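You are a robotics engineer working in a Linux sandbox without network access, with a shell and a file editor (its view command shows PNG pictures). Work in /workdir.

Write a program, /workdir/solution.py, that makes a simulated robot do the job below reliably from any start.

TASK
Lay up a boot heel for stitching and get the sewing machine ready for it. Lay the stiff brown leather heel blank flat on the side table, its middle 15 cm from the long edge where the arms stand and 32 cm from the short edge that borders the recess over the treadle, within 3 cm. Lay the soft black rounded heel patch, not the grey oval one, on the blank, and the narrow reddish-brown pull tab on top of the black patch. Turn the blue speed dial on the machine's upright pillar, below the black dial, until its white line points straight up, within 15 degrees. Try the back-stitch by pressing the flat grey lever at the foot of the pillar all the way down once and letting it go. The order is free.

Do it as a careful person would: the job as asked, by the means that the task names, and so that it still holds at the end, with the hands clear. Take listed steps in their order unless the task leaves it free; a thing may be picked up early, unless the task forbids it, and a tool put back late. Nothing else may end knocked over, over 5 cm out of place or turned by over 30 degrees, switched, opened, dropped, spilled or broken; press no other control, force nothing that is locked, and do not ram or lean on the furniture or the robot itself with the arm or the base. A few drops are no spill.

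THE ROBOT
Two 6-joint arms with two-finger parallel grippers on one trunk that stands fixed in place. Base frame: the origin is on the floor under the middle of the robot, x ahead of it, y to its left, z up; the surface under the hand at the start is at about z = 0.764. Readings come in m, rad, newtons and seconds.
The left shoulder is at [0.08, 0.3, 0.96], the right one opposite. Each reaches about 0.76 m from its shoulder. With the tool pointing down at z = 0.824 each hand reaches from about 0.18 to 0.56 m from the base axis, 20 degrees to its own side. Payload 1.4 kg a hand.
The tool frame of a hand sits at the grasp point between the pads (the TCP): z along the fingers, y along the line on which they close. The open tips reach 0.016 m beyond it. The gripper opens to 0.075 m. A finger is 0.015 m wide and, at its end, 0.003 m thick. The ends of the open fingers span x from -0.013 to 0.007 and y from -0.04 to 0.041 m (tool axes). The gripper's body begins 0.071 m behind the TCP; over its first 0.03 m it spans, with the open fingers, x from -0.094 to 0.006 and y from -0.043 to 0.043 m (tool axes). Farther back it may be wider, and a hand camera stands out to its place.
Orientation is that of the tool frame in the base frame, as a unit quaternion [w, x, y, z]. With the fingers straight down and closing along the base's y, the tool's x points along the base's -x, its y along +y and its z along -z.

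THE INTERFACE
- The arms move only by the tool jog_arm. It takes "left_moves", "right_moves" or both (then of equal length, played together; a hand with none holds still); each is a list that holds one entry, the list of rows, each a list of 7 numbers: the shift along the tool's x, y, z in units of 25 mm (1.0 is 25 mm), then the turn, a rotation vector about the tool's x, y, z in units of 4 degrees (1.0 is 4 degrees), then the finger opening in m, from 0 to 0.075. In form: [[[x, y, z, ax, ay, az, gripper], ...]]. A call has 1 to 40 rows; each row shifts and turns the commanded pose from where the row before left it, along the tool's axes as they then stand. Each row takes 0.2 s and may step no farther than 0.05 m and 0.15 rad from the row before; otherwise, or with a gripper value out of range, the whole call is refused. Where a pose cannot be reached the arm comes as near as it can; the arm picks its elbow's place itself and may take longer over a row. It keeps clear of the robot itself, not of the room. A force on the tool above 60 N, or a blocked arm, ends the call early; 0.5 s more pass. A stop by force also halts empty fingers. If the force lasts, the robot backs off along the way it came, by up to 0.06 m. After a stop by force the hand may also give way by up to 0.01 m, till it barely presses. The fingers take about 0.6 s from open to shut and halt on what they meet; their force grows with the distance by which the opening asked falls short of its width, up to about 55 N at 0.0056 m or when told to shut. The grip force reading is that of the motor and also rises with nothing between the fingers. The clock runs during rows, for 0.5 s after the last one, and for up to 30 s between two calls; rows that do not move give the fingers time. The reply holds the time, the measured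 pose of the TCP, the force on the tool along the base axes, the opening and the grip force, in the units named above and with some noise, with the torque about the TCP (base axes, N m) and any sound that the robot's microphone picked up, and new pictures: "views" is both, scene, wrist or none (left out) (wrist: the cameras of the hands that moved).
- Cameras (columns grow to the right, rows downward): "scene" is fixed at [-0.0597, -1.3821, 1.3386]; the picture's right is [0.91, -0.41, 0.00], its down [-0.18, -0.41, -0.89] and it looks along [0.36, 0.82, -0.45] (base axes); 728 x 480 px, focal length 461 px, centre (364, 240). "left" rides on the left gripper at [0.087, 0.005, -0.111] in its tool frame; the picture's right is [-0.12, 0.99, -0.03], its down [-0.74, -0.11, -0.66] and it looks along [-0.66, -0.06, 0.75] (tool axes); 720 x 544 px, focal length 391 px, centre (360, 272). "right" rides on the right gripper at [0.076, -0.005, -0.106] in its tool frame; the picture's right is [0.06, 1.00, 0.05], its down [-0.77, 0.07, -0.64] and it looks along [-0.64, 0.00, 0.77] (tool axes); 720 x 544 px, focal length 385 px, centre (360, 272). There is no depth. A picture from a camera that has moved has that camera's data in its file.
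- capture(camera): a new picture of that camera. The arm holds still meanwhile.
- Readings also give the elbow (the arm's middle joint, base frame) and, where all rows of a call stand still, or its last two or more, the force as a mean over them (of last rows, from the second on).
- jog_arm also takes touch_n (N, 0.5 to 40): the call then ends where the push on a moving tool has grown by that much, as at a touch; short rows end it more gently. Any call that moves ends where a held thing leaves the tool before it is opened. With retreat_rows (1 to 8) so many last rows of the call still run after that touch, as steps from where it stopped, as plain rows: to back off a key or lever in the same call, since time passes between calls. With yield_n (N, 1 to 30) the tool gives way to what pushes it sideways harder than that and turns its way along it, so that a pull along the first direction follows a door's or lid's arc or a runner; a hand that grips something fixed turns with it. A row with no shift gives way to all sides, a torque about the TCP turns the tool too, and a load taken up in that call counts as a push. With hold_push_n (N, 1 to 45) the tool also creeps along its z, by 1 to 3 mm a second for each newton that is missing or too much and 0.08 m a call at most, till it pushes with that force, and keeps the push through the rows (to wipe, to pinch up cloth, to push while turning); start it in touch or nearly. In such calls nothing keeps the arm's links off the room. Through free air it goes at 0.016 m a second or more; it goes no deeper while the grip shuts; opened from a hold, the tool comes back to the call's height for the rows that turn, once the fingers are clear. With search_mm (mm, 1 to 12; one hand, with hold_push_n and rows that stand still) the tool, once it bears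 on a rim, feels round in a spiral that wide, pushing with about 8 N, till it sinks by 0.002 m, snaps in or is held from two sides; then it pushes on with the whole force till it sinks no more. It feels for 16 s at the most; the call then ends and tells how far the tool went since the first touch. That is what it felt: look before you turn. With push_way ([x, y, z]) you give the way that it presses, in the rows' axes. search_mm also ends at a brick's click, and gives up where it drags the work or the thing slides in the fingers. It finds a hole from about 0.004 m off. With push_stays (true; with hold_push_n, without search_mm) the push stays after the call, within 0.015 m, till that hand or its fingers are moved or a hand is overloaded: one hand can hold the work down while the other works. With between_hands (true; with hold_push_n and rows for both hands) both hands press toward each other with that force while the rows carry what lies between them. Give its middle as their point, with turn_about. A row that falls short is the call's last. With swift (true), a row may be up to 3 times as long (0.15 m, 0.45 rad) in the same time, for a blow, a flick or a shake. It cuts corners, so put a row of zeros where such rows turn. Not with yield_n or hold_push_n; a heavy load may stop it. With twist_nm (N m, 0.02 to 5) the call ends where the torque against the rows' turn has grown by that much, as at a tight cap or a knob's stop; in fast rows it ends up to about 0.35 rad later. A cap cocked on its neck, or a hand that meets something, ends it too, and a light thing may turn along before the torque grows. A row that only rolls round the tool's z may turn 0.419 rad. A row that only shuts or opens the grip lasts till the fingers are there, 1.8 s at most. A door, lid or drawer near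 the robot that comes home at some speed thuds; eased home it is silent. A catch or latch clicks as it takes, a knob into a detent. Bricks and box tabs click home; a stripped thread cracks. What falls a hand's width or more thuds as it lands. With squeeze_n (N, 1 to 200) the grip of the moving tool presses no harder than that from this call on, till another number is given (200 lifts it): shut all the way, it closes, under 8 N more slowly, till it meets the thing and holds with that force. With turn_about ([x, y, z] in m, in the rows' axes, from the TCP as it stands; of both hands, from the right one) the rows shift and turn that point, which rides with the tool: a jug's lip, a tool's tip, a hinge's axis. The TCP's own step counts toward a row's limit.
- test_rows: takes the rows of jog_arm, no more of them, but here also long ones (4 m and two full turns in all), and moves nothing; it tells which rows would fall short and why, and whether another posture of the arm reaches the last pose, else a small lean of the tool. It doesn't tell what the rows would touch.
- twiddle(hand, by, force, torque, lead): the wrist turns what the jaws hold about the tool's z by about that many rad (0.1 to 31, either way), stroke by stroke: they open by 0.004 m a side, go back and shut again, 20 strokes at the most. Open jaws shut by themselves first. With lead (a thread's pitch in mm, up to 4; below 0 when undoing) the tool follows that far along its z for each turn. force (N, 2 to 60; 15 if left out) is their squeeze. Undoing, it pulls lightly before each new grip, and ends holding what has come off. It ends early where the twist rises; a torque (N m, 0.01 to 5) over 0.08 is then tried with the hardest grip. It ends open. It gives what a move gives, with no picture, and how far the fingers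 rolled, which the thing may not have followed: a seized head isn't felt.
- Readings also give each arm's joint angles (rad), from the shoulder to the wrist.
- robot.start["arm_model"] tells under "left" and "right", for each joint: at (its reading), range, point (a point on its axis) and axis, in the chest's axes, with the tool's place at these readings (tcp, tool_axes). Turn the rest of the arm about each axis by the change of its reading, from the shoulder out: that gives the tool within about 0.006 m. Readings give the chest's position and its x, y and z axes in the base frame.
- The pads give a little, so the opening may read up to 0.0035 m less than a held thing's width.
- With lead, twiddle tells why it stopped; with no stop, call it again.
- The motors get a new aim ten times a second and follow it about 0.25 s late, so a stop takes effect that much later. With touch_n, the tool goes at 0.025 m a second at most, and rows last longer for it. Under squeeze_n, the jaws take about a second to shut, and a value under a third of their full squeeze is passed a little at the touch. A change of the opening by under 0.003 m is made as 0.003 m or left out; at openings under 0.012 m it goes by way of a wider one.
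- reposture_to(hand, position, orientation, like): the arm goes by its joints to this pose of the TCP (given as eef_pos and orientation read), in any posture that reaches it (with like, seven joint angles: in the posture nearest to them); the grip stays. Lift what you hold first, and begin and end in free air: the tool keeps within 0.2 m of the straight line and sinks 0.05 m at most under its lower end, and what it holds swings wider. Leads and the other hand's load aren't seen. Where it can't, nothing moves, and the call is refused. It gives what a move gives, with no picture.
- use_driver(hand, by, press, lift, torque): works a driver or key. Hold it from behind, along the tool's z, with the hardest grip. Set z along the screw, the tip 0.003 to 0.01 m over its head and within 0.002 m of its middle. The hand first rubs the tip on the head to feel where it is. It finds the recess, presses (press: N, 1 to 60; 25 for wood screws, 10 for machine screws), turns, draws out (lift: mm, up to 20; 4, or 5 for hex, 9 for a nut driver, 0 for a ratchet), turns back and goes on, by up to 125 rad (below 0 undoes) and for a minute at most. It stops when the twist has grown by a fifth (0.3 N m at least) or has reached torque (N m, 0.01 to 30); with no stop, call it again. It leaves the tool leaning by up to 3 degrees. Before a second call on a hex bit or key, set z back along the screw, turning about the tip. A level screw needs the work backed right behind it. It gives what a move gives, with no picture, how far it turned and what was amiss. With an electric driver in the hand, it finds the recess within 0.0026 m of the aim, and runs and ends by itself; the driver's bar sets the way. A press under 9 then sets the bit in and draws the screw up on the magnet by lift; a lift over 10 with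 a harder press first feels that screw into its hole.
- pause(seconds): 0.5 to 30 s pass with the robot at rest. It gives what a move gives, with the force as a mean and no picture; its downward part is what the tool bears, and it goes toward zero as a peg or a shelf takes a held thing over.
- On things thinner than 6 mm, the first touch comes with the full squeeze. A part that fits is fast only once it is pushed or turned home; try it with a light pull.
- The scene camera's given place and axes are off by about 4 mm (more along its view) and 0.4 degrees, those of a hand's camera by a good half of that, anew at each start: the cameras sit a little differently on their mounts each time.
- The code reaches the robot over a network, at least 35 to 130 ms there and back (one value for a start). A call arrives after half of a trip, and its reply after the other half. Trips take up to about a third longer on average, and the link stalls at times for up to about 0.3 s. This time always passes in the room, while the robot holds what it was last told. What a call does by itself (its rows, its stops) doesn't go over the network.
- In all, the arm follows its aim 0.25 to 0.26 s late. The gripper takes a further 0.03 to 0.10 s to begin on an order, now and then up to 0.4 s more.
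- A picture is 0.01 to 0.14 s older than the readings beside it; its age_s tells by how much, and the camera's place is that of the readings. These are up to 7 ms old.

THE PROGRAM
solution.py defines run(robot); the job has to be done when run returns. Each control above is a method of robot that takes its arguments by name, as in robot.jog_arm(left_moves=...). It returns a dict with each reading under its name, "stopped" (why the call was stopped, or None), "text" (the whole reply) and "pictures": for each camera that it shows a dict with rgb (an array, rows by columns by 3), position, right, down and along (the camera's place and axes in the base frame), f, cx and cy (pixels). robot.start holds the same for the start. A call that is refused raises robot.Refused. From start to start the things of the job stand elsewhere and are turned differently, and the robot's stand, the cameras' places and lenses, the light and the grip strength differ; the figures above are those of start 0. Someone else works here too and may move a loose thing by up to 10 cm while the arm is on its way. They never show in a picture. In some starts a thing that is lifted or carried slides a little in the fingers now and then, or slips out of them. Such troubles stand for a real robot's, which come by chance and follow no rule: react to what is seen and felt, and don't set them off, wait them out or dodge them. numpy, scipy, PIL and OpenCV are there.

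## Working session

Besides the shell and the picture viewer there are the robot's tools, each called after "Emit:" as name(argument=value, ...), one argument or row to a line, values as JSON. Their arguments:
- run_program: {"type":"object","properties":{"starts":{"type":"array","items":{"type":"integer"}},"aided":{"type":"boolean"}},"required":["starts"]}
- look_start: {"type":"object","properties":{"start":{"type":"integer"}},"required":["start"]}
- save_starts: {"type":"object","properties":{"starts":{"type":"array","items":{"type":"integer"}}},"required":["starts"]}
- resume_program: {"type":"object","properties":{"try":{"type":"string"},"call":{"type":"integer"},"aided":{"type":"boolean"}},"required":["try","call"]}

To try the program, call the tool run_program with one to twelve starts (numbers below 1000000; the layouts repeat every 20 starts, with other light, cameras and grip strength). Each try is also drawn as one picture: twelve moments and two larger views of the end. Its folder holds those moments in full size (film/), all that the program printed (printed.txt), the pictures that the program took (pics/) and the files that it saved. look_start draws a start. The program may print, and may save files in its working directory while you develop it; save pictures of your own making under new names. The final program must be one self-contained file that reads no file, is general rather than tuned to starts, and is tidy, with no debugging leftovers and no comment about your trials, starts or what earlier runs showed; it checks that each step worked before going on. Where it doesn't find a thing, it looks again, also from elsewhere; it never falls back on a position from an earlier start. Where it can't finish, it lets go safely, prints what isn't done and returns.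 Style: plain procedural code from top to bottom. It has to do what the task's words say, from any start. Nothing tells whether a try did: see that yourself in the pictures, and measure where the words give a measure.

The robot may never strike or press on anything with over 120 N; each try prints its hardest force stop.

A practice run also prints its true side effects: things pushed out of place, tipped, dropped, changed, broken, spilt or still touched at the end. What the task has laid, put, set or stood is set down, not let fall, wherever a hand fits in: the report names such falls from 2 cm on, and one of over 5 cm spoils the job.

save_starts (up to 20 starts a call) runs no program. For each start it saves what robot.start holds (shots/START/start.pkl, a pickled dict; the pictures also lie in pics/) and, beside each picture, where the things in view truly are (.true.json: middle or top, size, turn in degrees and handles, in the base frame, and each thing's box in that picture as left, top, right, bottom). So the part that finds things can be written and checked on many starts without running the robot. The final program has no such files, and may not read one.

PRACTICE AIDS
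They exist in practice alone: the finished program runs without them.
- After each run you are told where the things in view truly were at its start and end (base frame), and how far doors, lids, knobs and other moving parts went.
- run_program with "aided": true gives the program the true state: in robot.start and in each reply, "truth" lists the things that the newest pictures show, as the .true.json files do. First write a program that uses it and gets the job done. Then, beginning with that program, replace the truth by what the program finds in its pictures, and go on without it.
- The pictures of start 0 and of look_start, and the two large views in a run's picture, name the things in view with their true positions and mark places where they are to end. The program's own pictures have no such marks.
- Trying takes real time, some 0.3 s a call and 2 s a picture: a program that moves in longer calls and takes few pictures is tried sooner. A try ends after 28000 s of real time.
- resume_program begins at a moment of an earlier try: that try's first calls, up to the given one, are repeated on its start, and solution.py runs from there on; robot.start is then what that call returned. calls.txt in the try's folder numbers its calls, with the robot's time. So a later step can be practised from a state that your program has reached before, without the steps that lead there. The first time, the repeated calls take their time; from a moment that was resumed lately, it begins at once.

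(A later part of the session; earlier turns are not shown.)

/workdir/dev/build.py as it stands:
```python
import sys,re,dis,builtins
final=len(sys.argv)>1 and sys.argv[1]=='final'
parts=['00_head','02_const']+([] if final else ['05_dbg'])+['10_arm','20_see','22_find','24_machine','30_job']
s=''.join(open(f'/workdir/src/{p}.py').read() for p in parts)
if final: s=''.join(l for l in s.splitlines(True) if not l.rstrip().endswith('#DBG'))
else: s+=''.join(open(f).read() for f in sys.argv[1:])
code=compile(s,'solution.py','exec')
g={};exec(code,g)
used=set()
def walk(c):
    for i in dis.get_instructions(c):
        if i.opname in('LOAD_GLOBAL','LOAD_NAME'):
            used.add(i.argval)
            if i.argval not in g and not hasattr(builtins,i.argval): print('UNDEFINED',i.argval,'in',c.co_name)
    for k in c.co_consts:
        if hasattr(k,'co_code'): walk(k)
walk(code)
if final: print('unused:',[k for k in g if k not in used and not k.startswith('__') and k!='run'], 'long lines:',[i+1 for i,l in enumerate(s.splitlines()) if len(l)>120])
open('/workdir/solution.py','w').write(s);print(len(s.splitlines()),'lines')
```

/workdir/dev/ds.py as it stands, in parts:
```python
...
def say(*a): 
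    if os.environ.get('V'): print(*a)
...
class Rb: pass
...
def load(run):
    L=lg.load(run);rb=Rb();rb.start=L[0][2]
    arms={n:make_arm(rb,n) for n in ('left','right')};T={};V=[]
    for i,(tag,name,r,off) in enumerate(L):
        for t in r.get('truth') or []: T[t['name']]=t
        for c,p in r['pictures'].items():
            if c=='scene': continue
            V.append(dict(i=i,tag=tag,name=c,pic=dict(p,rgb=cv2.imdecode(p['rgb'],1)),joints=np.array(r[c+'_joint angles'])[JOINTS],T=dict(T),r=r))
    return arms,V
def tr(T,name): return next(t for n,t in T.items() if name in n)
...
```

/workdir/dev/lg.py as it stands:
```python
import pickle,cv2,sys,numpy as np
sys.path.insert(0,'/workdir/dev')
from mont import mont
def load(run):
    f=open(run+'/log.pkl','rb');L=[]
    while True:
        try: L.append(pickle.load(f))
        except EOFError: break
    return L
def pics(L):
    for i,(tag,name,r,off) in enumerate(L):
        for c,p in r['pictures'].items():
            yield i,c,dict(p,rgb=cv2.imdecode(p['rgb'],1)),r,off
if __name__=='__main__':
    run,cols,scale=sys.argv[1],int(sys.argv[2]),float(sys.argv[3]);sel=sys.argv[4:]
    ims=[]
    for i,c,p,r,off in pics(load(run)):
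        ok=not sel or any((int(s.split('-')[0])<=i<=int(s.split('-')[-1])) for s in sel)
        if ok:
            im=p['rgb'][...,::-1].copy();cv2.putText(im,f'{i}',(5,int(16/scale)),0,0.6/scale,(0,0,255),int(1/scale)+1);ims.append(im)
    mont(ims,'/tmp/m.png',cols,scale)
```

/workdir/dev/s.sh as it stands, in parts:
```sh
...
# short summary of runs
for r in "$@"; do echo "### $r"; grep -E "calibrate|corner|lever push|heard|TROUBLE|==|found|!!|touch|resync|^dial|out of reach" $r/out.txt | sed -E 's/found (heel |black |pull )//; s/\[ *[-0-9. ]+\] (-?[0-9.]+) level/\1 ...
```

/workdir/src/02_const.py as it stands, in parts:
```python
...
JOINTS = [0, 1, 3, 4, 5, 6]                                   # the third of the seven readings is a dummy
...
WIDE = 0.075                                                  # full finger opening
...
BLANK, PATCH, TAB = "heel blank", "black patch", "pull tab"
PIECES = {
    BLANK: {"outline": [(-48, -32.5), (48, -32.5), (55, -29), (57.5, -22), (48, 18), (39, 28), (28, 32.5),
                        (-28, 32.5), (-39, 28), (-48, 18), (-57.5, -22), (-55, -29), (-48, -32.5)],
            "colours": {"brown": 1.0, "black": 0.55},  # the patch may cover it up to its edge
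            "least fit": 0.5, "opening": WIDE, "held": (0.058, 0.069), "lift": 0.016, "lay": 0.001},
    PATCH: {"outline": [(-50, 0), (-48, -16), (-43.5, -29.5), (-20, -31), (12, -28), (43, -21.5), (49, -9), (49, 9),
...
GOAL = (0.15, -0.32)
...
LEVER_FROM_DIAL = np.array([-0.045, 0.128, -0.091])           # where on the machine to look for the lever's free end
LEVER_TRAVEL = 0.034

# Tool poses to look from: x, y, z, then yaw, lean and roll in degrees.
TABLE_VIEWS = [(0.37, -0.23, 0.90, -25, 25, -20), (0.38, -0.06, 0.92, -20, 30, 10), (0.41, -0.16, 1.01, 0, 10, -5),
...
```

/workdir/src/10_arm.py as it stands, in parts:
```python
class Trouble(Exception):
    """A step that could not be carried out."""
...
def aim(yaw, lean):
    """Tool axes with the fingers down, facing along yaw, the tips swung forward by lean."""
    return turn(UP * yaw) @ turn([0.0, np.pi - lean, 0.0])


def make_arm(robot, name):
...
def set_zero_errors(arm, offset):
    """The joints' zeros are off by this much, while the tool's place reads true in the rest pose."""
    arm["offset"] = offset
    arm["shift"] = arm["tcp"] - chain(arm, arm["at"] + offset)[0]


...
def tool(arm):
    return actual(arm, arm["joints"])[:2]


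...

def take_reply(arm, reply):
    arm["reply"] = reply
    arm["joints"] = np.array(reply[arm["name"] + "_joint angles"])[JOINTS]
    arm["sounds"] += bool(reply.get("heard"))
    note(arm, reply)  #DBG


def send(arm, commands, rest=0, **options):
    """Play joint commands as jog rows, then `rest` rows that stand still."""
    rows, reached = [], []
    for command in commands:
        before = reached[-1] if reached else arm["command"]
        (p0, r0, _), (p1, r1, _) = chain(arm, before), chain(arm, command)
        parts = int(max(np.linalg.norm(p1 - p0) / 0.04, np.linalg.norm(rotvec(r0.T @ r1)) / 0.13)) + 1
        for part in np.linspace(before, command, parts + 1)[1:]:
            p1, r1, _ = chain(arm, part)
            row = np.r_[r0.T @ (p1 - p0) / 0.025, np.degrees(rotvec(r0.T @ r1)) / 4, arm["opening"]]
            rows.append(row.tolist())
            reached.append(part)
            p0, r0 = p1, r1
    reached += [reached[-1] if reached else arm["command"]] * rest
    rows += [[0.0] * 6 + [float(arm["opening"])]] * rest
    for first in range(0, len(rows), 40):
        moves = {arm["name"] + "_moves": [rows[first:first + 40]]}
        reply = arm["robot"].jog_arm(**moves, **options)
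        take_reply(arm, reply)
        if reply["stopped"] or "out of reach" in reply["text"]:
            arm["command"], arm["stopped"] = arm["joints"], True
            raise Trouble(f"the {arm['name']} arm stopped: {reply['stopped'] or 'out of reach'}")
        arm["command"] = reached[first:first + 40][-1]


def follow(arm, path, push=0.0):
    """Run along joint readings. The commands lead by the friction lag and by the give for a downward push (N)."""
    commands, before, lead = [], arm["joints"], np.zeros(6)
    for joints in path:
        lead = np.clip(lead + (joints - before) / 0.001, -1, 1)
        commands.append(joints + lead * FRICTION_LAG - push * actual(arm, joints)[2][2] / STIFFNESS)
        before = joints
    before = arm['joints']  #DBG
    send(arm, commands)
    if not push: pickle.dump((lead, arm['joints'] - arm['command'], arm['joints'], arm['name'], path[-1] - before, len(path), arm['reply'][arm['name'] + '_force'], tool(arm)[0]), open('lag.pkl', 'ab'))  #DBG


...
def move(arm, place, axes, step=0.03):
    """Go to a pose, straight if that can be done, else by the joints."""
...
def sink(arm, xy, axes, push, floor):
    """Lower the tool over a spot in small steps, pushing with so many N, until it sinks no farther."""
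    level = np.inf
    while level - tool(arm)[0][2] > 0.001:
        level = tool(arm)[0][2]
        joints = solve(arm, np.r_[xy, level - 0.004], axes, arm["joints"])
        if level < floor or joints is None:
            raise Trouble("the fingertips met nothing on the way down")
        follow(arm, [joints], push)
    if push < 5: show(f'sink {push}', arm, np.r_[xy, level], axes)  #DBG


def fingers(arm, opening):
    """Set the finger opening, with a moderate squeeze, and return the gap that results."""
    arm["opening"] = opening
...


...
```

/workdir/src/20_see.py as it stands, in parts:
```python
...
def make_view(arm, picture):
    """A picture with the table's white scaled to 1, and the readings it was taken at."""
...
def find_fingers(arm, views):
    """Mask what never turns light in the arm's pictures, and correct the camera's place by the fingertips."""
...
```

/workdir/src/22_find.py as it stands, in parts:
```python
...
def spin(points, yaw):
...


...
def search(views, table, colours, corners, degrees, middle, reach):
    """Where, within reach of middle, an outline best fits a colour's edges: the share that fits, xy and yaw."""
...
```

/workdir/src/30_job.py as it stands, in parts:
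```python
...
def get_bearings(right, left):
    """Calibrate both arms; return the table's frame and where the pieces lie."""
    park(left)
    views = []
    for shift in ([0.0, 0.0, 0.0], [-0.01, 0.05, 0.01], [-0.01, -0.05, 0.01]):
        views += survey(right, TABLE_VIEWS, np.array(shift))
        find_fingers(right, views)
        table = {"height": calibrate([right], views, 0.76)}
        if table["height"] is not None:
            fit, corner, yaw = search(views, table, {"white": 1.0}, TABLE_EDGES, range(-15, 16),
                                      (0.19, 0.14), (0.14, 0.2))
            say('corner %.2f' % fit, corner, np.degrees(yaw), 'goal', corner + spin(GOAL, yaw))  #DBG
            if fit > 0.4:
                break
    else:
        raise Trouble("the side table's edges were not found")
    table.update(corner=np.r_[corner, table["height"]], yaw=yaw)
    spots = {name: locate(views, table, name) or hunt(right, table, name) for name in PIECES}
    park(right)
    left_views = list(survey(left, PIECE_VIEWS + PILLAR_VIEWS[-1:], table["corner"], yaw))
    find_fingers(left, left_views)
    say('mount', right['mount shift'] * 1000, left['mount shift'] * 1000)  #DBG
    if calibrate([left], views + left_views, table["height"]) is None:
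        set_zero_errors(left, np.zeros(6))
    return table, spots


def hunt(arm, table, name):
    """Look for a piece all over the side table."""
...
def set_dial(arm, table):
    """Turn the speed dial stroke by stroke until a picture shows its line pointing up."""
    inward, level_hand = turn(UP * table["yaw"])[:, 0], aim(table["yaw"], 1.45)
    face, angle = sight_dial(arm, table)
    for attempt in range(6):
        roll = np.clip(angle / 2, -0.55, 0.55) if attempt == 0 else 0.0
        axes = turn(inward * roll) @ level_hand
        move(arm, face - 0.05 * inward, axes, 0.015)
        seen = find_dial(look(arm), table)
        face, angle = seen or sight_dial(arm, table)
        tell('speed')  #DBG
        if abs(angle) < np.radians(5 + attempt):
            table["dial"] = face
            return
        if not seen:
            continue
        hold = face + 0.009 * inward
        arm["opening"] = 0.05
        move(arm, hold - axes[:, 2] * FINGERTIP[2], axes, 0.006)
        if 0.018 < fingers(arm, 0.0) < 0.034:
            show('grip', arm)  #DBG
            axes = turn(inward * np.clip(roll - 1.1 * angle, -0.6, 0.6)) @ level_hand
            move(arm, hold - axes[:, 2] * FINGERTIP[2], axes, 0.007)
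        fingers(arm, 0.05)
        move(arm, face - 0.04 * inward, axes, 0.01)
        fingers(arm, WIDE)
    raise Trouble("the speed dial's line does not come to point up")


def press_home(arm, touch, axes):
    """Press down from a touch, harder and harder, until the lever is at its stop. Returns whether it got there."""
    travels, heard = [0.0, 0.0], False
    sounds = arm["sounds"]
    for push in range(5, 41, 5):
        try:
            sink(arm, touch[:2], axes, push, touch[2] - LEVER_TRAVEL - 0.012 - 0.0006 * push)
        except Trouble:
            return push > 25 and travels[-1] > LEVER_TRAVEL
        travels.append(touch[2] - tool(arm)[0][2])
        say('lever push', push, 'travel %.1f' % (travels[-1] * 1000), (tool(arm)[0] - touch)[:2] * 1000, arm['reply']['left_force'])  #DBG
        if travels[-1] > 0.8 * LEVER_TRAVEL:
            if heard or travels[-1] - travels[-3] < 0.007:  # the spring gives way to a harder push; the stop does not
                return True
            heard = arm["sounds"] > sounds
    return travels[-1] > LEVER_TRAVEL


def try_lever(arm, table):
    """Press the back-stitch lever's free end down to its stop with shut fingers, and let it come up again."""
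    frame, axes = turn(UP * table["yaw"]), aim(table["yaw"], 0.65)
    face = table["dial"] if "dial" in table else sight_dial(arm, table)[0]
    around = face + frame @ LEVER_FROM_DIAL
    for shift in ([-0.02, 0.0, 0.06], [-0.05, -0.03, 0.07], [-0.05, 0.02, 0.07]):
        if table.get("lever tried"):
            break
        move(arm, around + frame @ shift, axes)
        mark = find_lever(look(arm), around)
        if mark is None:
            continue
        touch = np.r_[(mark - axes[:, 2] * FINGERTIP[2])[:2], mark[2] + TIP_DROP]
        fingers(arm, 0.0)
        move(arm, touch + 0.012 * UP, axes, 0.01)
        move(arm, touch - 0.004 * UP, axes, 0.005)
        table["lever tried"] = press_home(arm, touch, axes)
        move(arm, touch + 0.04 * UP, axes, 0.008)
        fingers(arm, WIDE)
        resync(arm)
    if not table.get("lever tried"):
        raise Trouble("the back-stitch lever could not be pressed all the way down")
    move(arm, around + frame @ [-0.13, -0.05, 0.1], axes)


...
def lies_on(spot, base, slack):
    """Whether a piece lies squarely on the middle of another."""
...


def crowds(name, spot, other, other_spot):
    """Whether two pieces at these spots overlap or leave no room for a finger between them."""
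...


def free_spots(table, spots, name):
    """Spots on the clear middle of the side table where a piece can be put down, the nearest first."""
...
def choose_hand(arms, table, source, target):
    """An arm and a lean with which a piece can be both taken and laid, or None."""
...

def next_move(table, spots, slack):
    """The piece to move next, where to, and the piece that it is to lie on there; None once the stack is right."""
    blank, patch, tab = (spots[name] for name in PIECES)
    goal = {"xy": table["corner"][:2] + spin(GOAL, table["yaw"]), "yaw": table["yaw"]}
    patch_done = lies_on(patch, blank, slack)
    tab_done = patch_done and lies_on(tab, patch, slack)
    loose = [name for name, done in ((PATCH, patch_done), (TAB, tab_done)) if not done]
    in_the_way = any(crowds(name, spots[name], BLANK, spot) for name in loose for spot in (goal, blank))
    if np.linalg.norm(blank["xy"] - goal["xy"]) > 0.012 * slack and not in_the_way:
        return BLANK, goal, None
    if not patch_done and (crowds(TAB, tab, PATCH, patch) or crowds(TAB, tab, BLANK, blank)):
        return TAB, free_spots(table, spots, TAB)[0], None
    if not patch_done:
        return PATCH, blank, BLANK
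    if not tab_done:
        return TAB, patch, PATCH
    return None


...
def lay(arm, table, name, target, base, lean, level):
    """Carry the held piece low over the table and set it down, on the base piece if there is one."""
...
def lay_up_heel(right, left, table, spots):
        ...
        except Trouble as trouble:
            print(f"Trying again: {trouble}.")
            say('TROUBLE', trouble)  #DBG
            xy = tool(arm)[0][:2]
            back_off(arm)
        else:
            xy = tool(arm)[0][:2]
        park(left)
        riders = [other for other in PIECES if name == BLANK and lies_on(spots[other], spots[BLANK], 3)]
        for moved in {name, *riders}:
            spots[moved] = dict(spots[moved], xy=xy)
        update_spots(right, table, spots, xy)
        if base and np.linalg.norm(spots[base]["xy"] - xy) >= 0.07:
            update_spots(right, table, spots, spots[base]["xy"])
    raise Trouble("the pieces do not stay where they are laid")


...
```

```bash
cd /workdir && cat > dev/lv.py <<'E'
exec(open('/workdir/dev/ds.py').read())
run,a,b=sys.argv[1],int(sys.argv[2]),int(sys.argv[3])
L=lg.load(run);rb=Rb();rb.start=L[0][2];A={n:make_arm(rb,n) for n in('left','right')}
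for i in range(a,b):
    tag,n,r,off=L[i]
    if tag=='look': continue
    arm=A[n];set_zero_errors(arm,off[:6]);arm['joints']=np.array(r[n+'_joint angles'])[JOINTS]
    p,R=tool(arm);tip=p+R[:,2]*0.016
    print(i,n[0],r['time'],(tip*1000).round(1),'lean %.1f'%np.degrees(np.arccos(-R[2,2])),r[n+'_force'],r[n+'_wrist_torque'],r[n+'_finger_gap'],r.get('heard',''),arm['joints'])
E
python3 dev/lv.py runs/014_start315 42 64; python3 dev/lv.py runs/014_start317 42 54; sed -n 44,52p runs/014_start315/calls.txt; ls runs/014_start315 runs/014_start315/film
```

```text
43 l 75.7 [539.5 275.7 893.3] lean 37.4 [-4.7, 0.3, -1.5] [0.01, -0.06, 0.06] 0.0749  [ 0.04  0.33  1.82  0.27  1.52 -0.1 ]
45 l 81.5 [538.8 276.9 892.6] lean 37.1 [-5.2, -0.2, -0.6] [0.02, -0.04, 0.02] 0.0  [ 0.04  0.33  1.82  0.28  1.52 -0.11]
46 l 83.2 [542.8 274.6 864. ] lean 37.3 [-0.4, 0.3, 1.9] [0.03, 0.08, -0.04] 0.0  [ 0.05  0.38  1.87  0.17  1.52 -0.1 ]
47 l 85.0 [543.  275.3 847.6] lean 37.2 [0.5, 0.7, 3.1] [-0.02, 0.07, -0.03] 0.0  [ 0.04  0.41  1.89  0.12  1.52 -0.1 ]
48 l 85.8 [525.1 274.9 821.5] lean 32.7 [-4.3, 0.5, 3.5] [0.0, 0.02, -0.08] 0.0  [ 0.05  0.45  1.92  0.13  1.52 -0.1 ]
49 l 86.8 [523.2 275.8 808.5] lean 32.2 [0.4, -0.8, 0.7] [-0.06, 0.05, 0.0] 0.0 thud [ 0.05  0.47  1.94  0.1   1.52 -0.1 ]
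50 l 90.2 [543.1 275.  891.4] lean 36.8 [6.2, 0.5, -0.7] [0.06, 0.08, -0.01] 0.0  [ 0.04  0.35  1.79  0.29  1.52 -0.1 ]
51 l 92.0 [543.8 273.9 893. ] lean 37.0 [3.0, 1.0, -0.5] [0.02, 0.03, -0.02] 0.0749  [ 0.05  0.35  1.79  0.29  1.52 -0.1 ]
52 r 92.8 [ 329.5 -420.5  933.4] lean 0.1 [-0.5, 0.5, -0.2] [0.02, 0.0, -0.02] 0.0751  [-0.37  0.26  1.65  1.24  1.54 -0.41]
53 l 93.7 [543.1 275.  891.4] lean 36.8 [-1.6, 0.2, -1.2] [0.02, -0.05, 0.0] 0.0749  [ 0.04  0.35  1.79  0.29  1.52 -0.1 ]
54 l 95.3 [503.7 251.5 902.1] lean 36.8 [6.1, 0.2, -0.1] [0.05, 0.0, -0.04] 0.0749  [ 0.12  0.2   1.94  0.29  1.57 -0.04]
56 l 101.0 [502.3 251.2 901. ] lean 36.5 [2.9, -0.5, -0.4] [0.04, 0.06, 0.0] 0.0  [ 0.12  0.2   1.94  0.29  1.57 -0.04]
57 l 103.4 [543.5 272.2 863.9] lean 36.7 [-4.0, -0.9, -0.1] [-0.04, 0.06, 0.02] 0.0  [ 0.05  0.39  1.85  0.19  1.52 -0.09]
58 l 105.2 [543.8 271.3 848.8] lean 37.1 [0.0, -0.4, 2.5] [-0.06, 0.1, 0.0] 0.0  [ 0.06  0.41  1.89  0.13  1.53 -0.09]
59 l 106.1 [527.  273.6 824.5] lean 33.0 [-4.0, 0.0, 2.0] [0.03, -0.07, 0.0] 0.0  [ 0.05  0.45  1.91  0.14  1.52 -0.1 ]
60 l 106.9 [523.9 274.  808.2] lean 32.4 [-2.6, 0.0, 8.6] [-0.03, 0.14, 0.0] 0.0 thud [ 0.05  0.47  1.94  0.09  1.53 -0.09]
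61 l 107.7 [523.9 271.5 806.9] lean 32.7 [-3.0, 0.3, 15.3] [-0.14, 0.3, 0.03] 0.0  [ 0.06  0.47  1.95  0.08  1.52 -0.09]
62 l 108.5 [524.1 273.4 806.3] lean 32.8 [-7.5, 0.2, 17.7] [0.0, 0.17, -0.03] 0.0  [ 0.05  0.48  1.95  0.07  1.52 -0.1 ]
63 l 109.4 [522.8 272.  804.9] lean 32.5 [-11.9, 0.7, 21.4] [-0.16, 0.12, -0.03] 0.0  [ 0.06  0.48  1.95  0.08  1.53 -0.09]
43 l 75.1 [501.9 356.6 879. ] lean 37.3 [-2.1, -0.3, 0.8] [0.0, -0.01, 0.03] 0.0748  [-0.16  0.25  1.98  0.21  1.48 -0.09]
45 l 81.0 [501.3 355.8 878.1] lean 36.8 [-1.2, -0.2, 0.1] [0.01, 0.04, 0.0] 0.0  [-0.16  0.26  1.98  0.22  1.48 -0.09]
46 l 82.9 [509.9 355.2 845. ] lean 36.0 [-4.1, -0.5, 0.8] [-0.05, -0.02, -0.05] 0.0  [-0.15  0.35  1.99  0.13  1.49 -0.09]
47 l 84.7 [513.6 356.2 833.4] lean 37.2 [0.3, 0.5, 0.9] [-0.04, 0.07, -0.03] 0.0  [-0.15  0.38  2.02  0.05  1.48 -0.09]
48 l 85.5 [503.6 354.  815.8] lean 34.4 [-2.9, 0.4, 2.3] [0.0, -0.07, -0.03] 0.0  [-0.15  0.41  2.03  0.06  1.49 -0.08]
49 l 86.2 [500.9 355.6 800.6] lean 34.0 [-1.6, -0.3, 5.4] [-0.02, -0.01, 0.09] 0.0 thud [-0.15  0.44  2.05  0.01  1.48 -0.09]
50 l 87.0 [501.8 354.3 799.7] lean 34.6 [-5.1, -0.7, 16.5] [-0.05, 0.15, -0.04] 0.0  [-0.15  0.44  2.06 -0.01  1.49 -0.08]
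51 l 87.9 [501.  355.  798.5] lean 34.5 [-8.5, -1.0, 20.1] [-0.07, 0.16, -0.01] 0.0  [-0.15  0.44  2.06 -0.01  1.48 -0.09]
52 l 88.6 [501.1 354.5 798.5] lean 34.5 [-8.0, -0.3, 20.5] [-0.02, 0.15, 0.03] 0.0  [-0.15  0.44  2.06 -0.01  1.48 -0.08]
53 l 92.2 [514.1 356.8 877. ] lean 36.9 [-3.3, -0.1, -3.5] [0.0, -0.14, 0.03] 0.0  [-0.15  0.3   1.93  0.23  1.49 -0.09]
44 75.8 s capture
45 81.5 s jog_arm
46 83.2 s jog_arm
47 85.0 s jog_arm
48 85.8 s jog_arm
49 86.8 s jog_arm
50 90.2 s jog_arm
51 92.0 s jog_arm
52 92.8 s reposture_to
runs/014_start315:
calls.txt
film
film.png
lag.pkl
log.pkl
out.txt
pics
printed.txt
solution.py

runs/014_start315/film:
00_0s.png
01_22s.png
02_48s.png
03_59s.png
04_81s.png
05_101s.png
06_120s.png
07_144s.png
08_178s.png
09_199s.png
10_235s.png
11_264s.png
```

```bash
cd /workdir; cat > dev/ed.py <<'E'
def sub(f,a,b):
    f='/workdir/src/'+f+'.py';s=open(f).read();assert s.count(a)==1,(f,a,s.count(a));open(f,'w').write(s.replace(a,b))
def between(f,a,b,new):
    f='/workdir/src/'+f+'.py';s=open(f).read();i=s.index(a);j=s.index(b,i) if b else len(s);open(f,'w').write(s[:i]+new+s[j:])
E
python3 - <<'E'
exec(open('/workdir/dev/ed.py').read())
between('30_job','def press_home','def try_lever','''def press_home(arm, touch, axes):
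    """Press down from a touch, harder and harder, until the lever is at its stop. Returns whether it got there."""
    travels, enough = [], np.inf
    for push in LEVER_PUSHES:
        sounds = arm["sounds"]
        try:
            sink(arm, touch[:2], axes, push, touch[2] - LEVER_TRAVEL - 0.014 - 0.0006 * push)
        except Trouble:
            return arm["stopped"] and max(travels + [touch[2] - tool(arm)[0][2]]) > 0.8 * LEVER_TRAVEL
        travels.append(touch[2] - tool(arm)[0][2])
        say('lever push', push, 'travel %.1f' % (travels[-1] * 1000), (tool(arm)[0] - touch)[:2] * 1000, arm['reply']['left_force'])  #DBG
        if travels[-1] > 0.8 * LEVER_TRAVEL:
            # The lever's spring gives way to 10 N more; its stop does not, and is often heard as well.
            give = travels[-1] - np.interp(push - 10, LEVER_PUSHES[:len(travels)], travels, left=0.0)
            if give < 0.007 or push >= enough:
                return True
            if arm["sounds"] > sounds:
                enough = push + 4
    return travels[-1] > LEVER_TRAVEL


''')
sub('02_const','''LEVER_TRAVEL = 0.034
''','''LEVER_TRAVEL = 0.034
LEVER_PUSHES = [0, 1.5, 3, 5, 8, 12, 16, 20, 25, 30, 35, 40]  # N
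''')
sub('10_arm','''def send(arm, commands, rest=0, **options):
    """Play joint commands as jog rows, then `rest` rows that stand still."""''','''def send(arm, commands, slow=1, rest=0, **options):
    """Play joint commands in at least `slow` jog rows each, then `rest` rows that stand still."""''')
sub('10_arm','''/ 0.13)) + 1
''','''/ 0.13)) + slow
''')
sub('10_arm','''def follow(arm, path, push=0.0):''','''def follow(arm, path, push=0.0, slow=1):''')
sub('10_arm','''    send(arm, commands)
    if not push:''','''    send(arm, commands, slow)
    if slow == 1:''')
sub('10_arm','''follow(arm, [joints], push)''','''follow(arm, [joints], push, slow=3)''')
sub('10_arm','''    if push < 5: show''','''    if push == 4: show''')
sub('30_job','roll - 1.1 * angle','roll - 1.05 * angle')
E
python3 dev/build.py
cat > dev/d2.py <<'E'
# offline access to full runs (010+): arms with final calibration, list of looks
exec(open('/workdir/dev/ds.py').read())
exec(compile(open('/workdir/src/30_job.py').read(),'30_job','exec'))
def show(*a): pass
def load2(run):
    L=lg.load(run);rb=Rb();rb.start=L[0][2];A={n:make_arm(rb,n) for n in('left','right')};W=[];T={}
    for i,(tag,n,r,off) in enumerate(L):
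        for t in r.get('truth') or []: T[t['name']]=t
        if n: set_zero_errors(A[n],off[:6])
        if tag=='look':
            A[n]['joints']=np.array(r[n+'_joint angles'])[JOINTS];p=r['pictures'][n];raw=cv2.imdecode(p['rgb'],1)
            W.append(dict(make_view(A[n],dict(p,rgb=raw)),i=i,T=dict(T),raw=raw))
    k=next(j for j,w in enumerate(W) if w['arm']['name']=='left')
    find_fingers(A['right'],W[:k]);find_fingers(A['left'],W[k:k+5])
    import re
    o=open(run+'/out.txt').read();i=o.index('corner');h=float(re.findall(r'z (0\.\d+)',o[:i])[-1]);c=[float(x) for x in re.findall(r'-?\d+\.?\d*',o[i:].split('\n')[0])]
    table={'height':h,'corner':np.array([c[1],c[2],h]),'yaw':np.radians(c[3])}
    return A,W,k,table
E
cat > /tmp/a.py <<'E'
exec(open('/workdir/dev/d2.py').read())
pv=plan_view
for run in sorted(glob.glob('runs/01[234]*')):
    A,W,k,table=load2(run);T=W[k]['T'];out=[]
    for name,tn in ((BLANK,'blank'),(PATCH,'black heel'),(TAB,'pull tab')):
        p=PIECES[name];c=np.array(tr(T,tn)['centre'][:2]);plan_view=pv
        f1=search(W[:k],table,p['colours'],p['outline'],range(-180,180,4),(0.42,-0.13),(0.25,0.37))
        def plan_view(v,t,col,grid):
            d=abs(spin(grid-c,-table['yaw']));sz=np.ptp(p['outline'],axis=0)/2000+0.008
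            return np.where((d[...,0]<sz[0])&(d[...,1]<sz[1]),np.nan,pv(v,t,col,grid))
        f2=search(W[:k],table,p['colours'],p['outline'],range(-180,180,4),(0.42,-0.13),(0.25,0.37))
        out.append('%.2f/%.2f@%s'%(f1[0],f2[0],spin(f2[1]-table['corner'][:2],-table['yaw'])))
    print(run[-3:],*out)
E
python3 /tmp/a.py
```

```text
963 lines
202 0.77/0.38@[ 0.33 -0.37] 0.85/0.44@[ 0.11 -0.6 ] 0.84/0.39@[ 0.15 -0.31]
204 0.91/0.42@[ 0.35 -0.37] 0.95/0.33@[ 0.36 -0.57] 0.91/0.45@[ 0.29 -0.12]
108 0.77/0.40@[ 0.35 -0.41] 0.89/0.33@[ 0.52 -0.49] 0.86/0.35@[ 0.11 -0.09]
113 0.70/0.40@[ 0.35 -0.41] 0.87/0.30@[ 0.53 -0.48] 0.86/0.40@[ 0.04 -0.19]
216 0.56/0.42@[ 0.33 -0.41] 0.93/0.35@[ 0.45 -0.53] 0.92/0.33@[ 0.04 -0.19]
303 0.58/0.41@[ 0.33 -0.37] 0.90/0.26@[ 0.48 -0.52] 0.89/0.33@[ 0.03 -0.27]
305 0.90/0.39@[ 0.33 -0.37] 0.91/0.39@[ 0.1  -0.59] 0.86/0.43@[ 0.2  -0.19]
306 0.71/0.38@[ 0.34 -0.37] 0.82/0.34@[ 0.32 -0.6 ] 0.77/0.35@[ 0.1 -0.1]
314 0.62/0.41@[ 0.34 -0.41] 0.86/0.44@[ 0.11 -0.6 ] 0.89/0.34@[ 0.04 -0.24]
315 0.68/0.41@[ 0.34 -0.4 ] 0.83/0.29@[ 0.48 -0.52] 0.91/0.41@[ 0.12 -0.15]
317 0.87/0.38@[ 0.35 -0.37] 0.80/0.36@[ 0.11 -0.59] 0.81/0.42@[ 0.23 -0.09]
```

```bash
cd /workdir; cat > dev/reach.py <<'E'
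exec(open('/workdir/dev/d2.py').read())
import json
f=open('/workdir/runs/014_start303/log.pkl','rb');rb=Rb();rb.start=pickle.load(f)[2]
R,Lf=make_arm(rb,'right'),make_arm(rb,'left')
def layout(n):
    T={}
    for f in glob.glob(f'/workdir/shots/{n}/pics/*.true.json'):
        j=json.load(open(f))
        for t in (j if isinstance(j,list) else j['things']): T[t['name']]=t
    return T
LAY=pickle.load(open('/workdir/dev/lay.pkl','rb'))
if __name__=='__main__': print(type(LAY),LAY[0] if not isinstance(LAY,dict) else list(LAY.items())[0])
E
python3 dev/reach.py | cut -c1-600
```

```text
<class 'list'> (0, np.float64(-0.06981317007977318), 0.764, array([0.61, 0.09, 0.77]), array([0.3 , 0.04, 0.77]))
```

```bash
cd /workdir && cat > dev/reach.py <<'E'
exec(open('/workdir/dev/d2.py').read())
f=open('/workdir/runs/014_start303/log.pkl','rb');rb=Rb();rb.start=pickle.load(f)[2]
R,Lf=make_arm(rb,'right'),make_arm(rb,'left')
LAY=pickle.load(open('/workdir/dev/lay.pkl','rb'))
def layout(n):
    _,y,z,o,b=LAY[n];at=lambda x:{'xy':o[:2]+spin(x,y),'yaw':y,'level':z+.003}
    table={'height':z,'yaw':y,'corner':np.r_[at((-.425,.015))['xy'],z]}
    return table,{BLANK:{'xy':b[:2],'yaw':y,'level':z+.003},PATCH:at((-.091,-.165)),TAB:at((-.082,-.375))}
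E
cat > /tmp/a.py <<'E'
exec(open('/workdir/dev/reach.py').read())
import time
for n in range(20):
    table,spots=layout(n);goal={'xy':table['corner'][:2]+spin(GOAL,table['yaw']),'yaw':table['yaw']};s='';t0=time.time()
    for a in range(0,360,30):
        b=dict(spots[BLANK],xy=spots[BLANK]['xy']+spin((.09,0),np.radians(a)))
        x,y=spin(b['xy']-table['corner'][:2],-table['yaw'])
        if x<.03 or y>-.03: s+='.';continue
        if any(crowds(BLANK,b,o,spots[o]) for o in (PATCH,TAB)): s+='c';continue
        h=choose_hand((R,Lf),table,b,goal)
        if h: s+=h[0]['name'][0];continue
        sp=dict(spots);sp[BLANK]=b
        s+='2' if any(choose_hand([R],table,st,goal) and choose_hand((R,Lf),table,b,st) for st in free_spots(table,sp,BLANK)) else 'X(%.2f %.2f)'%tuple(b['xy'])
    print(n,table['corner'],spin(spots[BLANK]['xy']-table['corner'][:2],-table['yaw']),s,'%.0fs'%(time.time()-t0))
E
python3 /tmp/a.py
```

```text
0 [0.18 0.14 0.76] [ 0.12 -0.09] rr...rrrrrrr 0s
1 [0.19 0.16 0.77] [ 0.2  -0.25] rccrrrrrrrcr 0s
2 [0.18 0.2  0.77] [ 0.16 -0.29] rcrrrrrrrrrc 0s
3 [0.22 0.16 0.76] [ 0.05 -0.26] rrrr.....rrr 0s
4 [0.15 0.18 0.76] [ 0.29 -0.11] 2l...lrrcccc 1s
5 [0.21 0.17 0.76] [ 0.2  -0.17] ccrrrrrrrrcc 0s
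6 [0.15 0.18 0.77] [ 0.11 -0.09] rl.....rrrrr 0s
7 [0.18 0.2  0.75] [ 0.08 -0.24] rrrrr...rrrr 0s
8 [0.19 0.12 0.75] [ 0.12 -0.07] r....rrrrrrr 0s
9 [0.18 0.17 0.76] [ 0.06 -0.26] rrrr.....rrr 0s
10 [0.22 0.09 0.77] [ 0.16 -0.09] rr...rrrrrrc 0s
11 [0.2  0.15 0.76] [ 0.16 -0.28] rcrrrrrrrrrr 0s
12 [0.17 0.1  0.77] [ 0.15 -0.29] rrrrrrrrrrrr 0s
13 [0.19 0.09 0.76] [ 0.06 -0.17] rrrr.....rrr 0s
14 [0.21 0.18 0.76] [ 0.05 -0.22] rrrr.....rrr 0s
15 [0.15 0.19 0.76] [ 0.12 -0.14] rrrrrrrrrrrr 0s
16 [0.16 0.15 0.76] [ 0.05 -0.17] rrrr.....rrr 0s
17 [0.14 0.21 0.75] [ 0.22 -0.07] ll....lrrrcc 0s
18 [0.19 0.1  0.76] [ 0.09 -0.17] rrrrr...rrrr 0s
19 [0.23 0.09 0.76] [ 0.14 -0.13] rrrrrrrrrrrr 0s
```

```bash
cd /workdir && python3 - <<'E'
exec(open('/workdir/dev/ed.py').read())
between('30_job','def next_move','def take','''def covers(spots, name, other):
    """Whether a piece may lie over another. The spots are kept in the order in which the pieces were last moved."""
    return list(spots).index(name) > list(spots).index(other) and crowds(name, spots[name], other, spots[other])


def next_move(table, spots, slack):
    """The piece to move next, where to, and the piece that it is to lie on there; None once the stack is right."""
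    blank, patch, tab = (spots[name] for name in PIECES)
    goal = {"xy": table["corner"][:2] + spin(GOAL, table["yaw"]), "yaw": table["yaw"]}
    patch_done = lies_on(patch, blank, slack)
    tab_done = patch_done and lies_on(tab, patch, slack)
    loose = [name for name, done in ((PATCH, patch_done), (TAB, tab_done)) if not done]
    in_the_way = any(covers(spots, name, BLANK) or crowds(name, spots[name], BLANK, goal) for name in loose)
    if np.linalg.norm(blank["xy"] - goal["xy"]) > 0.012 * slack and not in_the_way:
        return BLANK, goal, None
    if not patch_done and (covers(spots, TAB, PATCH) or covers(spots, TAB, BLANK)):
        return TAB, free_spots(table, spots, TAB)[0], None
    if not patch_done:
        return PATCH, blank, BLANK
    if not tab_done:
        return TAB, patch, PATCH
    return None


''')
sub('30_job','''or hunt(right, table, name) for name in PIECES}''','''or hunt(right, table, name) for name in reversed(PIECES)}''')
sub('30_job','''        riders = [other for other in PIECES if name == BLANK and lies_on(spots[other], spots[BLANK], 3)]
        for moved in {name, *riders}:
            spots[moved] = dict(spots[moved], xy=xy)
''','''        moved = [each for each in PIECES if each == name or name == BLANK and lies_on(spots[each], spots[BLANK], 3)]
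        for each in moved:
            spots[each] = dict(spots.pop(each), xy=xy)
''')
E
cat > dev/inj.py <<'E'

import os
RNG = np.random.default_rng(int.from_bytes(os.urandom(4), 'big'))
PLAN = {BLANK: [None], PATCH: [RNG.uniform(0.022, 0.07)], TAB: [RNG.uniform(0.022, 0.06)]}
_lay = lay
def lay(arm, table, name, target, base, lean, level):
    if PLAN[name] and (base or name == BLANK):
        d = PLAN[name].pop(); place, axes = tool(arm); way = place[:2] - target['xy']; n = np.linalg.norm(way)
        share = RNG.uniform(0.3, 0.9) if d is None else d / n
        dy = RNG.uniform(-0.4, 0.4)
        say('!! INJECT', name, '%.0f mm %.0f deg' % (share * n * 1000, np.degrees(dy)))
        move(arm, np.r_[place[:2], level + PIECES[name]['lift']], axes, 0.005)
        move(arm, np.r_[target['xy'] + share * way, level + PIECES[name]['lift']], aim(target['yaw'] + dy, lean), 0.014)
        fingers(arm, WIDE)
        raise Trouble('injected')
    _lay(arm, table, name, target, base, lean, level)
_next = next_move
COUNT = [0]
def next_move(table, spots, slack):
    COUNT[0] += 1
    return _next(table, spots, 1.0 if COUNT[0] < 8 else slack)
E
python3 dev/build.py dev/inj.py
```

```text
989 lines
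```

Emit:
run_program(
  starts=[315,324,301],
  aided=true,
)

```text
start 315: the program ran to its end; ended at 516 s after 290 calls; force stops 0; side effects: none; picture: runs/015_start315/film.png
truly, at the start (base frame, m): speed dial middle [0.587, 0.142, 0.938], turned to 55.0 degrees (shut -60.0, open 60.0); reverse lever middle [0.558, 0.201, 0.84], turned to -0.0 degrees (shut 0.0, open 14.0); flat heel counter blank middle [0.262, 0.038, 0.765], turned -5.0 degrees; front of the side table top [0.218, -0.543, 0.763], turned -95.0 degrees; black heel patch middle [0.47, -0.023, 0.764], its own corners [[0.429, 0.01, 0.764], [0.424, -0.049, 0.764], [0.511, -0.049, 0.764], [0.515, -0.005, 0.764]], 100% lying open; brown pull tab middle [0.461, -0.233, 0.764], its own corners [[0.4, -0.214, 0.764], [0.398, -0.241, 0.764], [0.522, -0.252, 0.764], [0.524, -0.225, 0.764]], 100% lying open; boot buckle middle [0.583, -0.426, 0.825], turned -59.0 degrees; grey toe patch middle [0.203, -0.421, 0.764], its own corners [[0.161, -0.388, 0.764], [0.161, -0.454, 0.764], [0.246, -0.444, 0.764], [0.246, -0.399, 0.764]], 100% lying open; stitch length dial middle [0.589, 0.172, 1.023], turned to 0.0 degrees (shut -60.0, open 60.0); boot buckle middle [0.667, -0.384, 0.829], turned -75.0 degrees; spare boot upper middle [0.643, -0.467, 0.791], its own corners [[0.394, -0.397, 0.768], [0.381, -0.645, 0.764], [0.891, -0.546, 0.764], [0.783, -0.332, 0.764]], 93% lying open; red bobbin middle [0.594, -0.059, 0.772], turned -100.0 degrees; white bobbin middle [0.635, -0.066, 0.772], turned -100.0 degrees; knee lifter middle [0.547, 0.264, 0.563], turned to -0.0 degrees (shut 0.0, open 14.0); grey bobbin middle [0.6, -0.021, 0.772], turned -100.0 degrees; black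 bobbin middle [0.607, 0.016, 0.772], turned -100.0 degrees
truly, at the end (base frame, m): speed dial middle [0.587, 0.142, 0.938], turned to -1.4 degrees (shut -60.0, open 60.0); reverse lever middle [0.558, 0.201, 0.84], turned to -0.0 degrees (shut 0.0, open 14.0); flat heel counter blank middle [0.27, -0.145, 0.765], turned -6.0 degrees; front of the side table top [0.218, -0.543, 0.763], turned -95.0 degrees; black heel patch middle [0.265, -0.153, 0.773], its own corners [[0.227, -0.118, 0.769], [0.219, -0.177, 0.772], [0.306, -0.176, 0.77], [0.311, -0.14, 0.769]], 100% lying open; brown pull tab middle [0.303, -0.17, 0.779], its own corners [[0.239, -0.177, 0.775], [0.248, -0.201, 0.764], [0.366, -0.162, 0.778], [0.357, -0.138, 0.787]], 100% lying open; grey toe patch middle [0.203, -0.421, 0.764], its own corners [[0.161, -0.388, 0.764], [0.161, -0.454, 0.764], [0.246, -0.444, 0.764], [0.246, -0.399, 0.764]], 100% lying open; boot buckle middle [0.583, -0.426, 0.825], turned -59.0 degrees; spare boot upper middle [0.643, -0.467, 0.791], its own corners [[0.394, -0.397, 0.768], [0.381, -0.645, 0.764], [0.891, -0.546, 0.764], [0.783, -0.332, 0.764]], 93% lying open; boot buckle middle [0.667, -0.384, 0.829], turned -75.0 degrees; black buckle strap middle [0.448, -0.714, 0.764], its own corners [[0.369, -0.693, 0.764], [0.367, -0.721, 0.764], [0.527, -0.734, 0.764], [0.53, -0.708, 0.764]], 100% lying open; stitch length dial middle [0.589, 0.172, 1.023], turned to 0.0 degrees (shut -60.0, open 60.0); boot upper at the machine middle [0.64, 0.636, 0.781], its own corners [[0.415, 0.71, 0.709], [0.389, 0.46, 0.722], [0.886, 0.552, 0.768], [0.781, 0.768, 0.764]], 93% lying open; tan test scrap middle [0.41, -0.801, 0.764], its own corners [[0.372, -0.756, 0.764],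 [0.358, -0.828, 0.764], [0.45, -0.841, 0.764], [0.462, -0.779, 0.764]], 100% lying open; nail brush middle [0.609, -0.733, 0.78], turned -47.0 degrees
truly, parts that move: speed dial turns from -60 (shut) to 60 (open) degrees: 55 at the start, -1.4 to 55 on the way, -1.4 at the end; reverse lever turns from 0 (shut) to 14 (open) degrees: -0 at the start, -0 to 14 on the way, -0 at the end; stitch length dial turns from -60 (shut) to 60 (open) degrees: 0 at the start, 0 to 0 on the way, 0 at the end; knee lifter turns from 0 (shut) to 14 (open) degrees: -0 at the start, -0 to -0 on the way, -0 at the end; winder spindle turns from 0 (shut) to 360 (open) degrees: 0 at the start, 0 to 0 on the way, 0 at the end; green winder key slides from 0 (shut) to 2 (open) mm: -0 at the start, -0 to -0 on the way, -0 at the end; handwheel turns from 0 (shut) to 360 (open) degrees: 0 at the start, 0 to 0 on the way, 0 at the end; power switch turns from -12 (shut) to 12 (open) degrees: 12 at the start, 12 to 12 on the way, 12 at the end
Trying again: injected.
Trying again: injected.
Trouble: the heel blank is nowhere to be seen.
Trying again: injected.
Trouble: the heel blank is nowhere to be seen.
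Not done: laying up the heel.

start 324: the program ran to its end; ended at 735 s after 421 calls; force stops 0; side effects: none; picture: runs/015_start324/film.png
truly, at the start (base frame, m): speed dial middle [0.584, 0.178, 0.938], turned to 55.0 degrees (shut -60.0, open 60.0); reverse lever middle [0.549, 0.234, 0.84], turned to -0.0 degrees (shut 0.0, open 14.0); flat heel counter blank middle [0.441, 0.075, 0.765], turned 0.0 degrees; front of the side table top [0.281, -0.539, 0.763], turned -90.0 degrees; black heel patch middle [0.483, 0.002, 0.764], its own corners [[0.439, 0.031, 0.764], [0.44, -0.028, 0.764], [0.526, -0.02, 0.764], [0.526, 0.024, 0.764]], 100% lying open; brown pull tab middle [0.494, -0.208, 0.764], its own corners [[0.432, -0.195, 0.764], [0.432, -0.222, 0.764], [0.557, -0.221, 0.764], [0.557, -0.194, 0.764]], 100% lying open; grey toe patch middle [0.256, -0.42, 0.764], its own corners [[0.21, -0.391, 0.764], [0.216, -0.457, 0.764], [0.3, -0.438, 0.764], [0.296, -0.393, 0.764]], 100% lying open; stitch length dial middle [0.583, 0.208, 1.023], turned to 0.0 degrees (shut -60.0, open 60.0); boot buckle middle [0.634, -0.388, 0.825], turned -53.0 degrees; winder spindle middle [0.634, -0.142, 0.824], turned to 0.0 degrees (shut 0.0, open 360.0); spare boot upper middle [0.698, -0.423, 0.791], its own corners [[0.443, -0.377, 0.768], [0.454, -0.625, 0.764], [0.952, -0.478, 0.764], [0.825, -0.276, 0.764]], 93% lying open; boot buckle middle [0.714, -0.339, 0.829], turned -69.0 degrees; power switch middle [0.567, 0.164, 1.126], turned to 12.0 degrees (shut -12.0, open 12.0); black bobbin middle [0.587, 0.069, 0.772], turned -89.0 degrees; grey bobbin middle [0.588, 0.031, 0.772], turned -89.0 degrees; knee lifter middle [0.532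, 0.295, 0.563], turned to -0.0 degrees (shut 0.0, open 14.0)
truly, at the end (base frame, m): speed dial middle [0.584, 0.178, 0.938], turned to -2.1 degrees (shut -60.0, open 60.0); reverse lever middle [0.549, 0.234, 0.84], turned to -0.0 degrees (shut 0.0, open 14.0); flat heel counter blank middle [0.283, -0.112, 0.765], turned 6.0 degrees; front of the side table top [0.281, -0.539, 0.763], turned -90.0 degrees; black heel patch middle [0.277, -0.115, 0.772], its own corners [[0.244, -0.075, 0.766], [0.227, -0.132, 0.768], [0.313, -0.143, 0.77], [0.323, -0.11, 0.768]], 100% lying open; brown pull tab middle [0.307, -0.134, 0.78], its own corners [[0.246, -0.114, 0.783], [0.244, -0.138, 0.771], [0.367, -0.154, 0.774], [0.37, -0.131, 0.788]], 100% lying open; grey toe patch middle [0.256, -0.42, 0.764], its own corners [[0.21, -0.391, 0.764], [0.216, -0.457, 0.764], [0.3, -0.438, 0.764], [0.296, -0.393, 0.764]], 100% lying open; boot buckle middle [0.634, -0.388, 0.825], turned -53.0 degrees; stitch length dial middle [0.583, 0.208, 1.023], turned to 0.0 degrees (shut -60.0, open 60.0); spare boot upper middle [0.698, -0.423, 0.791], its own corners [[0.443, -0.377, 0.768], [0.454, -0.625, 0.764], [0.952, -0.478, 0.764], [0.825, -0.276, 0.764]], 93% lying open; black buckle strap middle [0.527, -0.688, 0.764], its own corners [[0.447, -0.674, 0.764], [0.447, -0.703, 0.764], [0.608, -0.7, 0.764], [0.608, -0.674, 0.764]], 100% lying open; boot upper at the machine middle [0.59, 0.674, 0.781], its own corners [[0.358, 0.726, 0.709], [0.356, 0.475, 0.722], [0.842, 0.614, 0.768], [0.717, 0.819, 0.764]], 93% lying open; power switch middle [0.567, 0.164, 1.126], turned to 12.0 degrees (shut -12.0, open 12.0); boot buckle middle [0.714, -0.339, 0.829], turned -69.0 degrees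; winder spindle middle [0.634, -0.142, 0.824], turned to 0.0 degrees (shut 0.0, open 360.0); tan test scrap middle [0.498, -0.778, 0.764], its own corners [[0.456, -0.737, 0.764], [0.449, -0.81, 0.764], [0.541, -0.814, 0.764], [0.547, -0.751, 0.764]], 100% lying open
truly, parts that move: speed dial turns from -60 (shut) to 60 (open) degrees: 55 at the start, -2.1 to 55 on the way, -2.1 at the end; reverse lever turns from 0 (shut) to 14 (open) degrees: -0 at the start, -0 to 14 on the way, -0 at the end; stitch length dial turns from -60 (shut) to 60 (open) degrees: 0 at the start, 0 to 0 on the way, 0 at the end; winder spindle turns from 0 (shut) to 360 (open) degrees: 0 at the start, 0 to 0 on the way, 0 at the end; power switch turns from -12 (shut) to 12 (open) degrees: 12 at the start, 12 to 12 on the way, 12 at the end; knee lifter turns from 0 (shut) to 14 (open) degrees: -0 at the start, -0 to -0 on the way, -0 at the end; green winder key slides from 0 (shut) to 2 (open) mm: -0 at the start, -0 to -0 on the way, -0 at the end; hook cover turns from 0 (shut) to 120 (open) degrees: -0 at the start, -0 to -0 on the way, -0 at the end
Trying again: injected.
Trying again: injected.
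The heel blank is no longer there; putting the black patch back.
Trying again: the black patch is not in the fingers.
Trying again: injected.
Trouble: the black patch is nowhere to be seen.
The black patch is no longer there; putting the pull tab back.
The black patch is no longer there; putting the pull tab back.
The black patch is no longer there; putting the pull tab back.
Trouble: the black patch is nowhere to be seen.
Not done: laying up the heel.

start 301: the program ran to its end; ended at 410 s after 226 calls; force stops 0; side effects: none; picture: runs/015_start301/film.png
truly, at the start (base frame, m): speed dial middle [0.624, 0.196, 0.942], turned to 55.0 degrees (shut -60.0, open 60.0); reverse lever middle [0.584, 0.248, 0.844], turned to -0.0 degrees (shut 0.0, open 14.0); flat heel counter blank middle [0.418, -0.077, 0.769], turned 6.0 degrees; front of the side table top [0.392, -0.547, 0.767], turned -84.0 degrees; black heel patch middle [0.541, 0.011, 0.768], its own corners [[0.494, 0.036, 0.768], [0.501, -0.023, 0.768], [0.586, -0.006, 0.768], [0.581, 0.037, 0.768]], 100% lying open; brown pull tab middle [0.572, -0.197, 0.768], its own corners [[0.508, -0.19, 0.768], [0.511, -0.217, 0.768], [0.635, -0.204, 0.768], [0.633, -0.177, 0.768]], 100% lying open; grey toe patch middle [0.355, -0.43, 0.768], its own corners [[0.306, -0.405, 0.768], [0.319, -0.471, 0.768], [0.401, -0.444, 0.768], [0.392, -0.4, 0.768]], 100% lying open; stitch length dial middle [0.62, 0.225, 1.027], turned to 0.0 degrees (shut -60.0, open 60.0); power switch middle [0.609, 0.181, 1.13], turned to 12.0 degrees (shut -12.0, open 12.0); boot buckle middle [0.729, -0.363, 0.829], turned -48.0 degrees; knee lifter middle [0.562, 0.307, 0.567], turned to -0.0 degrees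 (shut 0.0, open 14.0); winder spindle middle [0.705, -0.118, 0.829], turned to 0.0 degrees (shut 0.0, open 360.0); black bobbin middle [0.682, 0.085, 0.776], turned -85.0 degrees; green winder key middle [0.687, -0.059, 0.826], slid to -0.0 (shut 0.0, open 0.002); grey bobbin middle [0.686, 0.048, 0.776], turned -85.0 degrees; spare boot upper middle [0.795, -0.392, 0.795], its own corners [[0.537, -0.37, 0.772], [0.572, -0.616, 0.768], [1.053, -0.422, 0.768], [0.907, -0.233, 0.768]], 93% lying open
truly, at the end (base frame, m): speed dial middle [0.624, 0.196, 0.942], turned to 0.2 degrees (shut -60.0, open 60.0); reverse lever middle [0.584, 0.248, 0.844], turned to -0.0 degrees (shut 0.0, open 14.0); flat heel counter blank middle [0.38, -0.148, 0.769], turned 34.0 degrees; front of the side table top [0.392, -0.547, 0.767], turned -84.0 degrees; black heel patch middle [0.382, -0.149, 0.773], its own corners [[0.337, -0.122, 0.772], [0.341, -0.181, 0.772], [0.427, -0.167, 0.773], [0.424, -0.124, 0.772]], 100% lying open; brown pull tab middle [0.379, -0.149, 0.775], its own corners [[0.315, -0.151, 0.773], [0.322, -0.177, 0.774], [0.442, -0.146, 0.776], [0.436, -0.12, 0.773]], 100% lying open; grey toe patch middle [0.355, -0.43, 0.768], its own corners [[0.306, -0.405, 0.768], [0.319, -0.471, 0.768], [0.401, -0.444, 0.768], [0.392, -0.4, 0.768]], 100% lying open; stitch length dial middle [0.62, 0.225, 1.027], turned to 0.0 degrees (shut -60.0, open 60.0); boot upper at the machine middle [0.583, 0.69, 0.785], its own corners [[0.347, 0.72, 0.713], [0.369, 0.47, 0.726], [0.84, 0.654, 0.772], [0.696, 0.847, 0.768]], 93% lying open; power switch middle [0.609, 0.181, 1.13], turned to 12.0 degrees (shut -12.0, open 12.0); boot buckle middle [0.729, -0.363, 0.829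], turned -48.0 degrees; black buckle strap middle [0.651, -0.671, 0.768], its own corners [[0.569, -0.665, 0.768], [0.572, -0.694, 0.768], [0.732, -0.676, 0.768], [0.729, -0.65, 0.768]], 100% lying open
truly, parts that move: speed dial turns from -60 (shut) to 60 (open) degrees: 55 at the start, 0.2 to 55 on the way, 0.2 at the end; reverse lever turns from 0 (shut) to 14 (open) degrees: -0 at the start, -0 to 14 on the way, -0 at the end; stitch length dial turns from -60 (shut) to 60 (open) degrees: 0 at the start, 0 to 0 on the way, 0 at the end; power switch turns from -12 (shut) to 12 (open) degrees: 12 at the start, 12 to 12 on the way, 12 at the end; knee lifter turns from 0 (shut) to 14 (open) degrees: -0 at the start, -0 to -0 on the way, -0 at the end; winder spindle turns from 0 (shut) to 360 (open) degrees: 0 at the start, 0 to 0 on the way, 0 at the end; green winder key slides from 0 (shut) to 2 (open) mm: -0 at the start, -0 to -0 on the way, -0 at the end; handwheel turns from 0 (shut) to 360 (open) degrees: 0 at the start, 0 to 0 on the way, 0 at the end
Trying again: injected.
Trying again: injected.
Trying again: the black patch is not in the fingers.
Trying again: the right arm stopped: stopped in row 5 (right hand): the held thing left the tool; the commanded pose is now the measured one.
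Trying again: injected.
All done.
```

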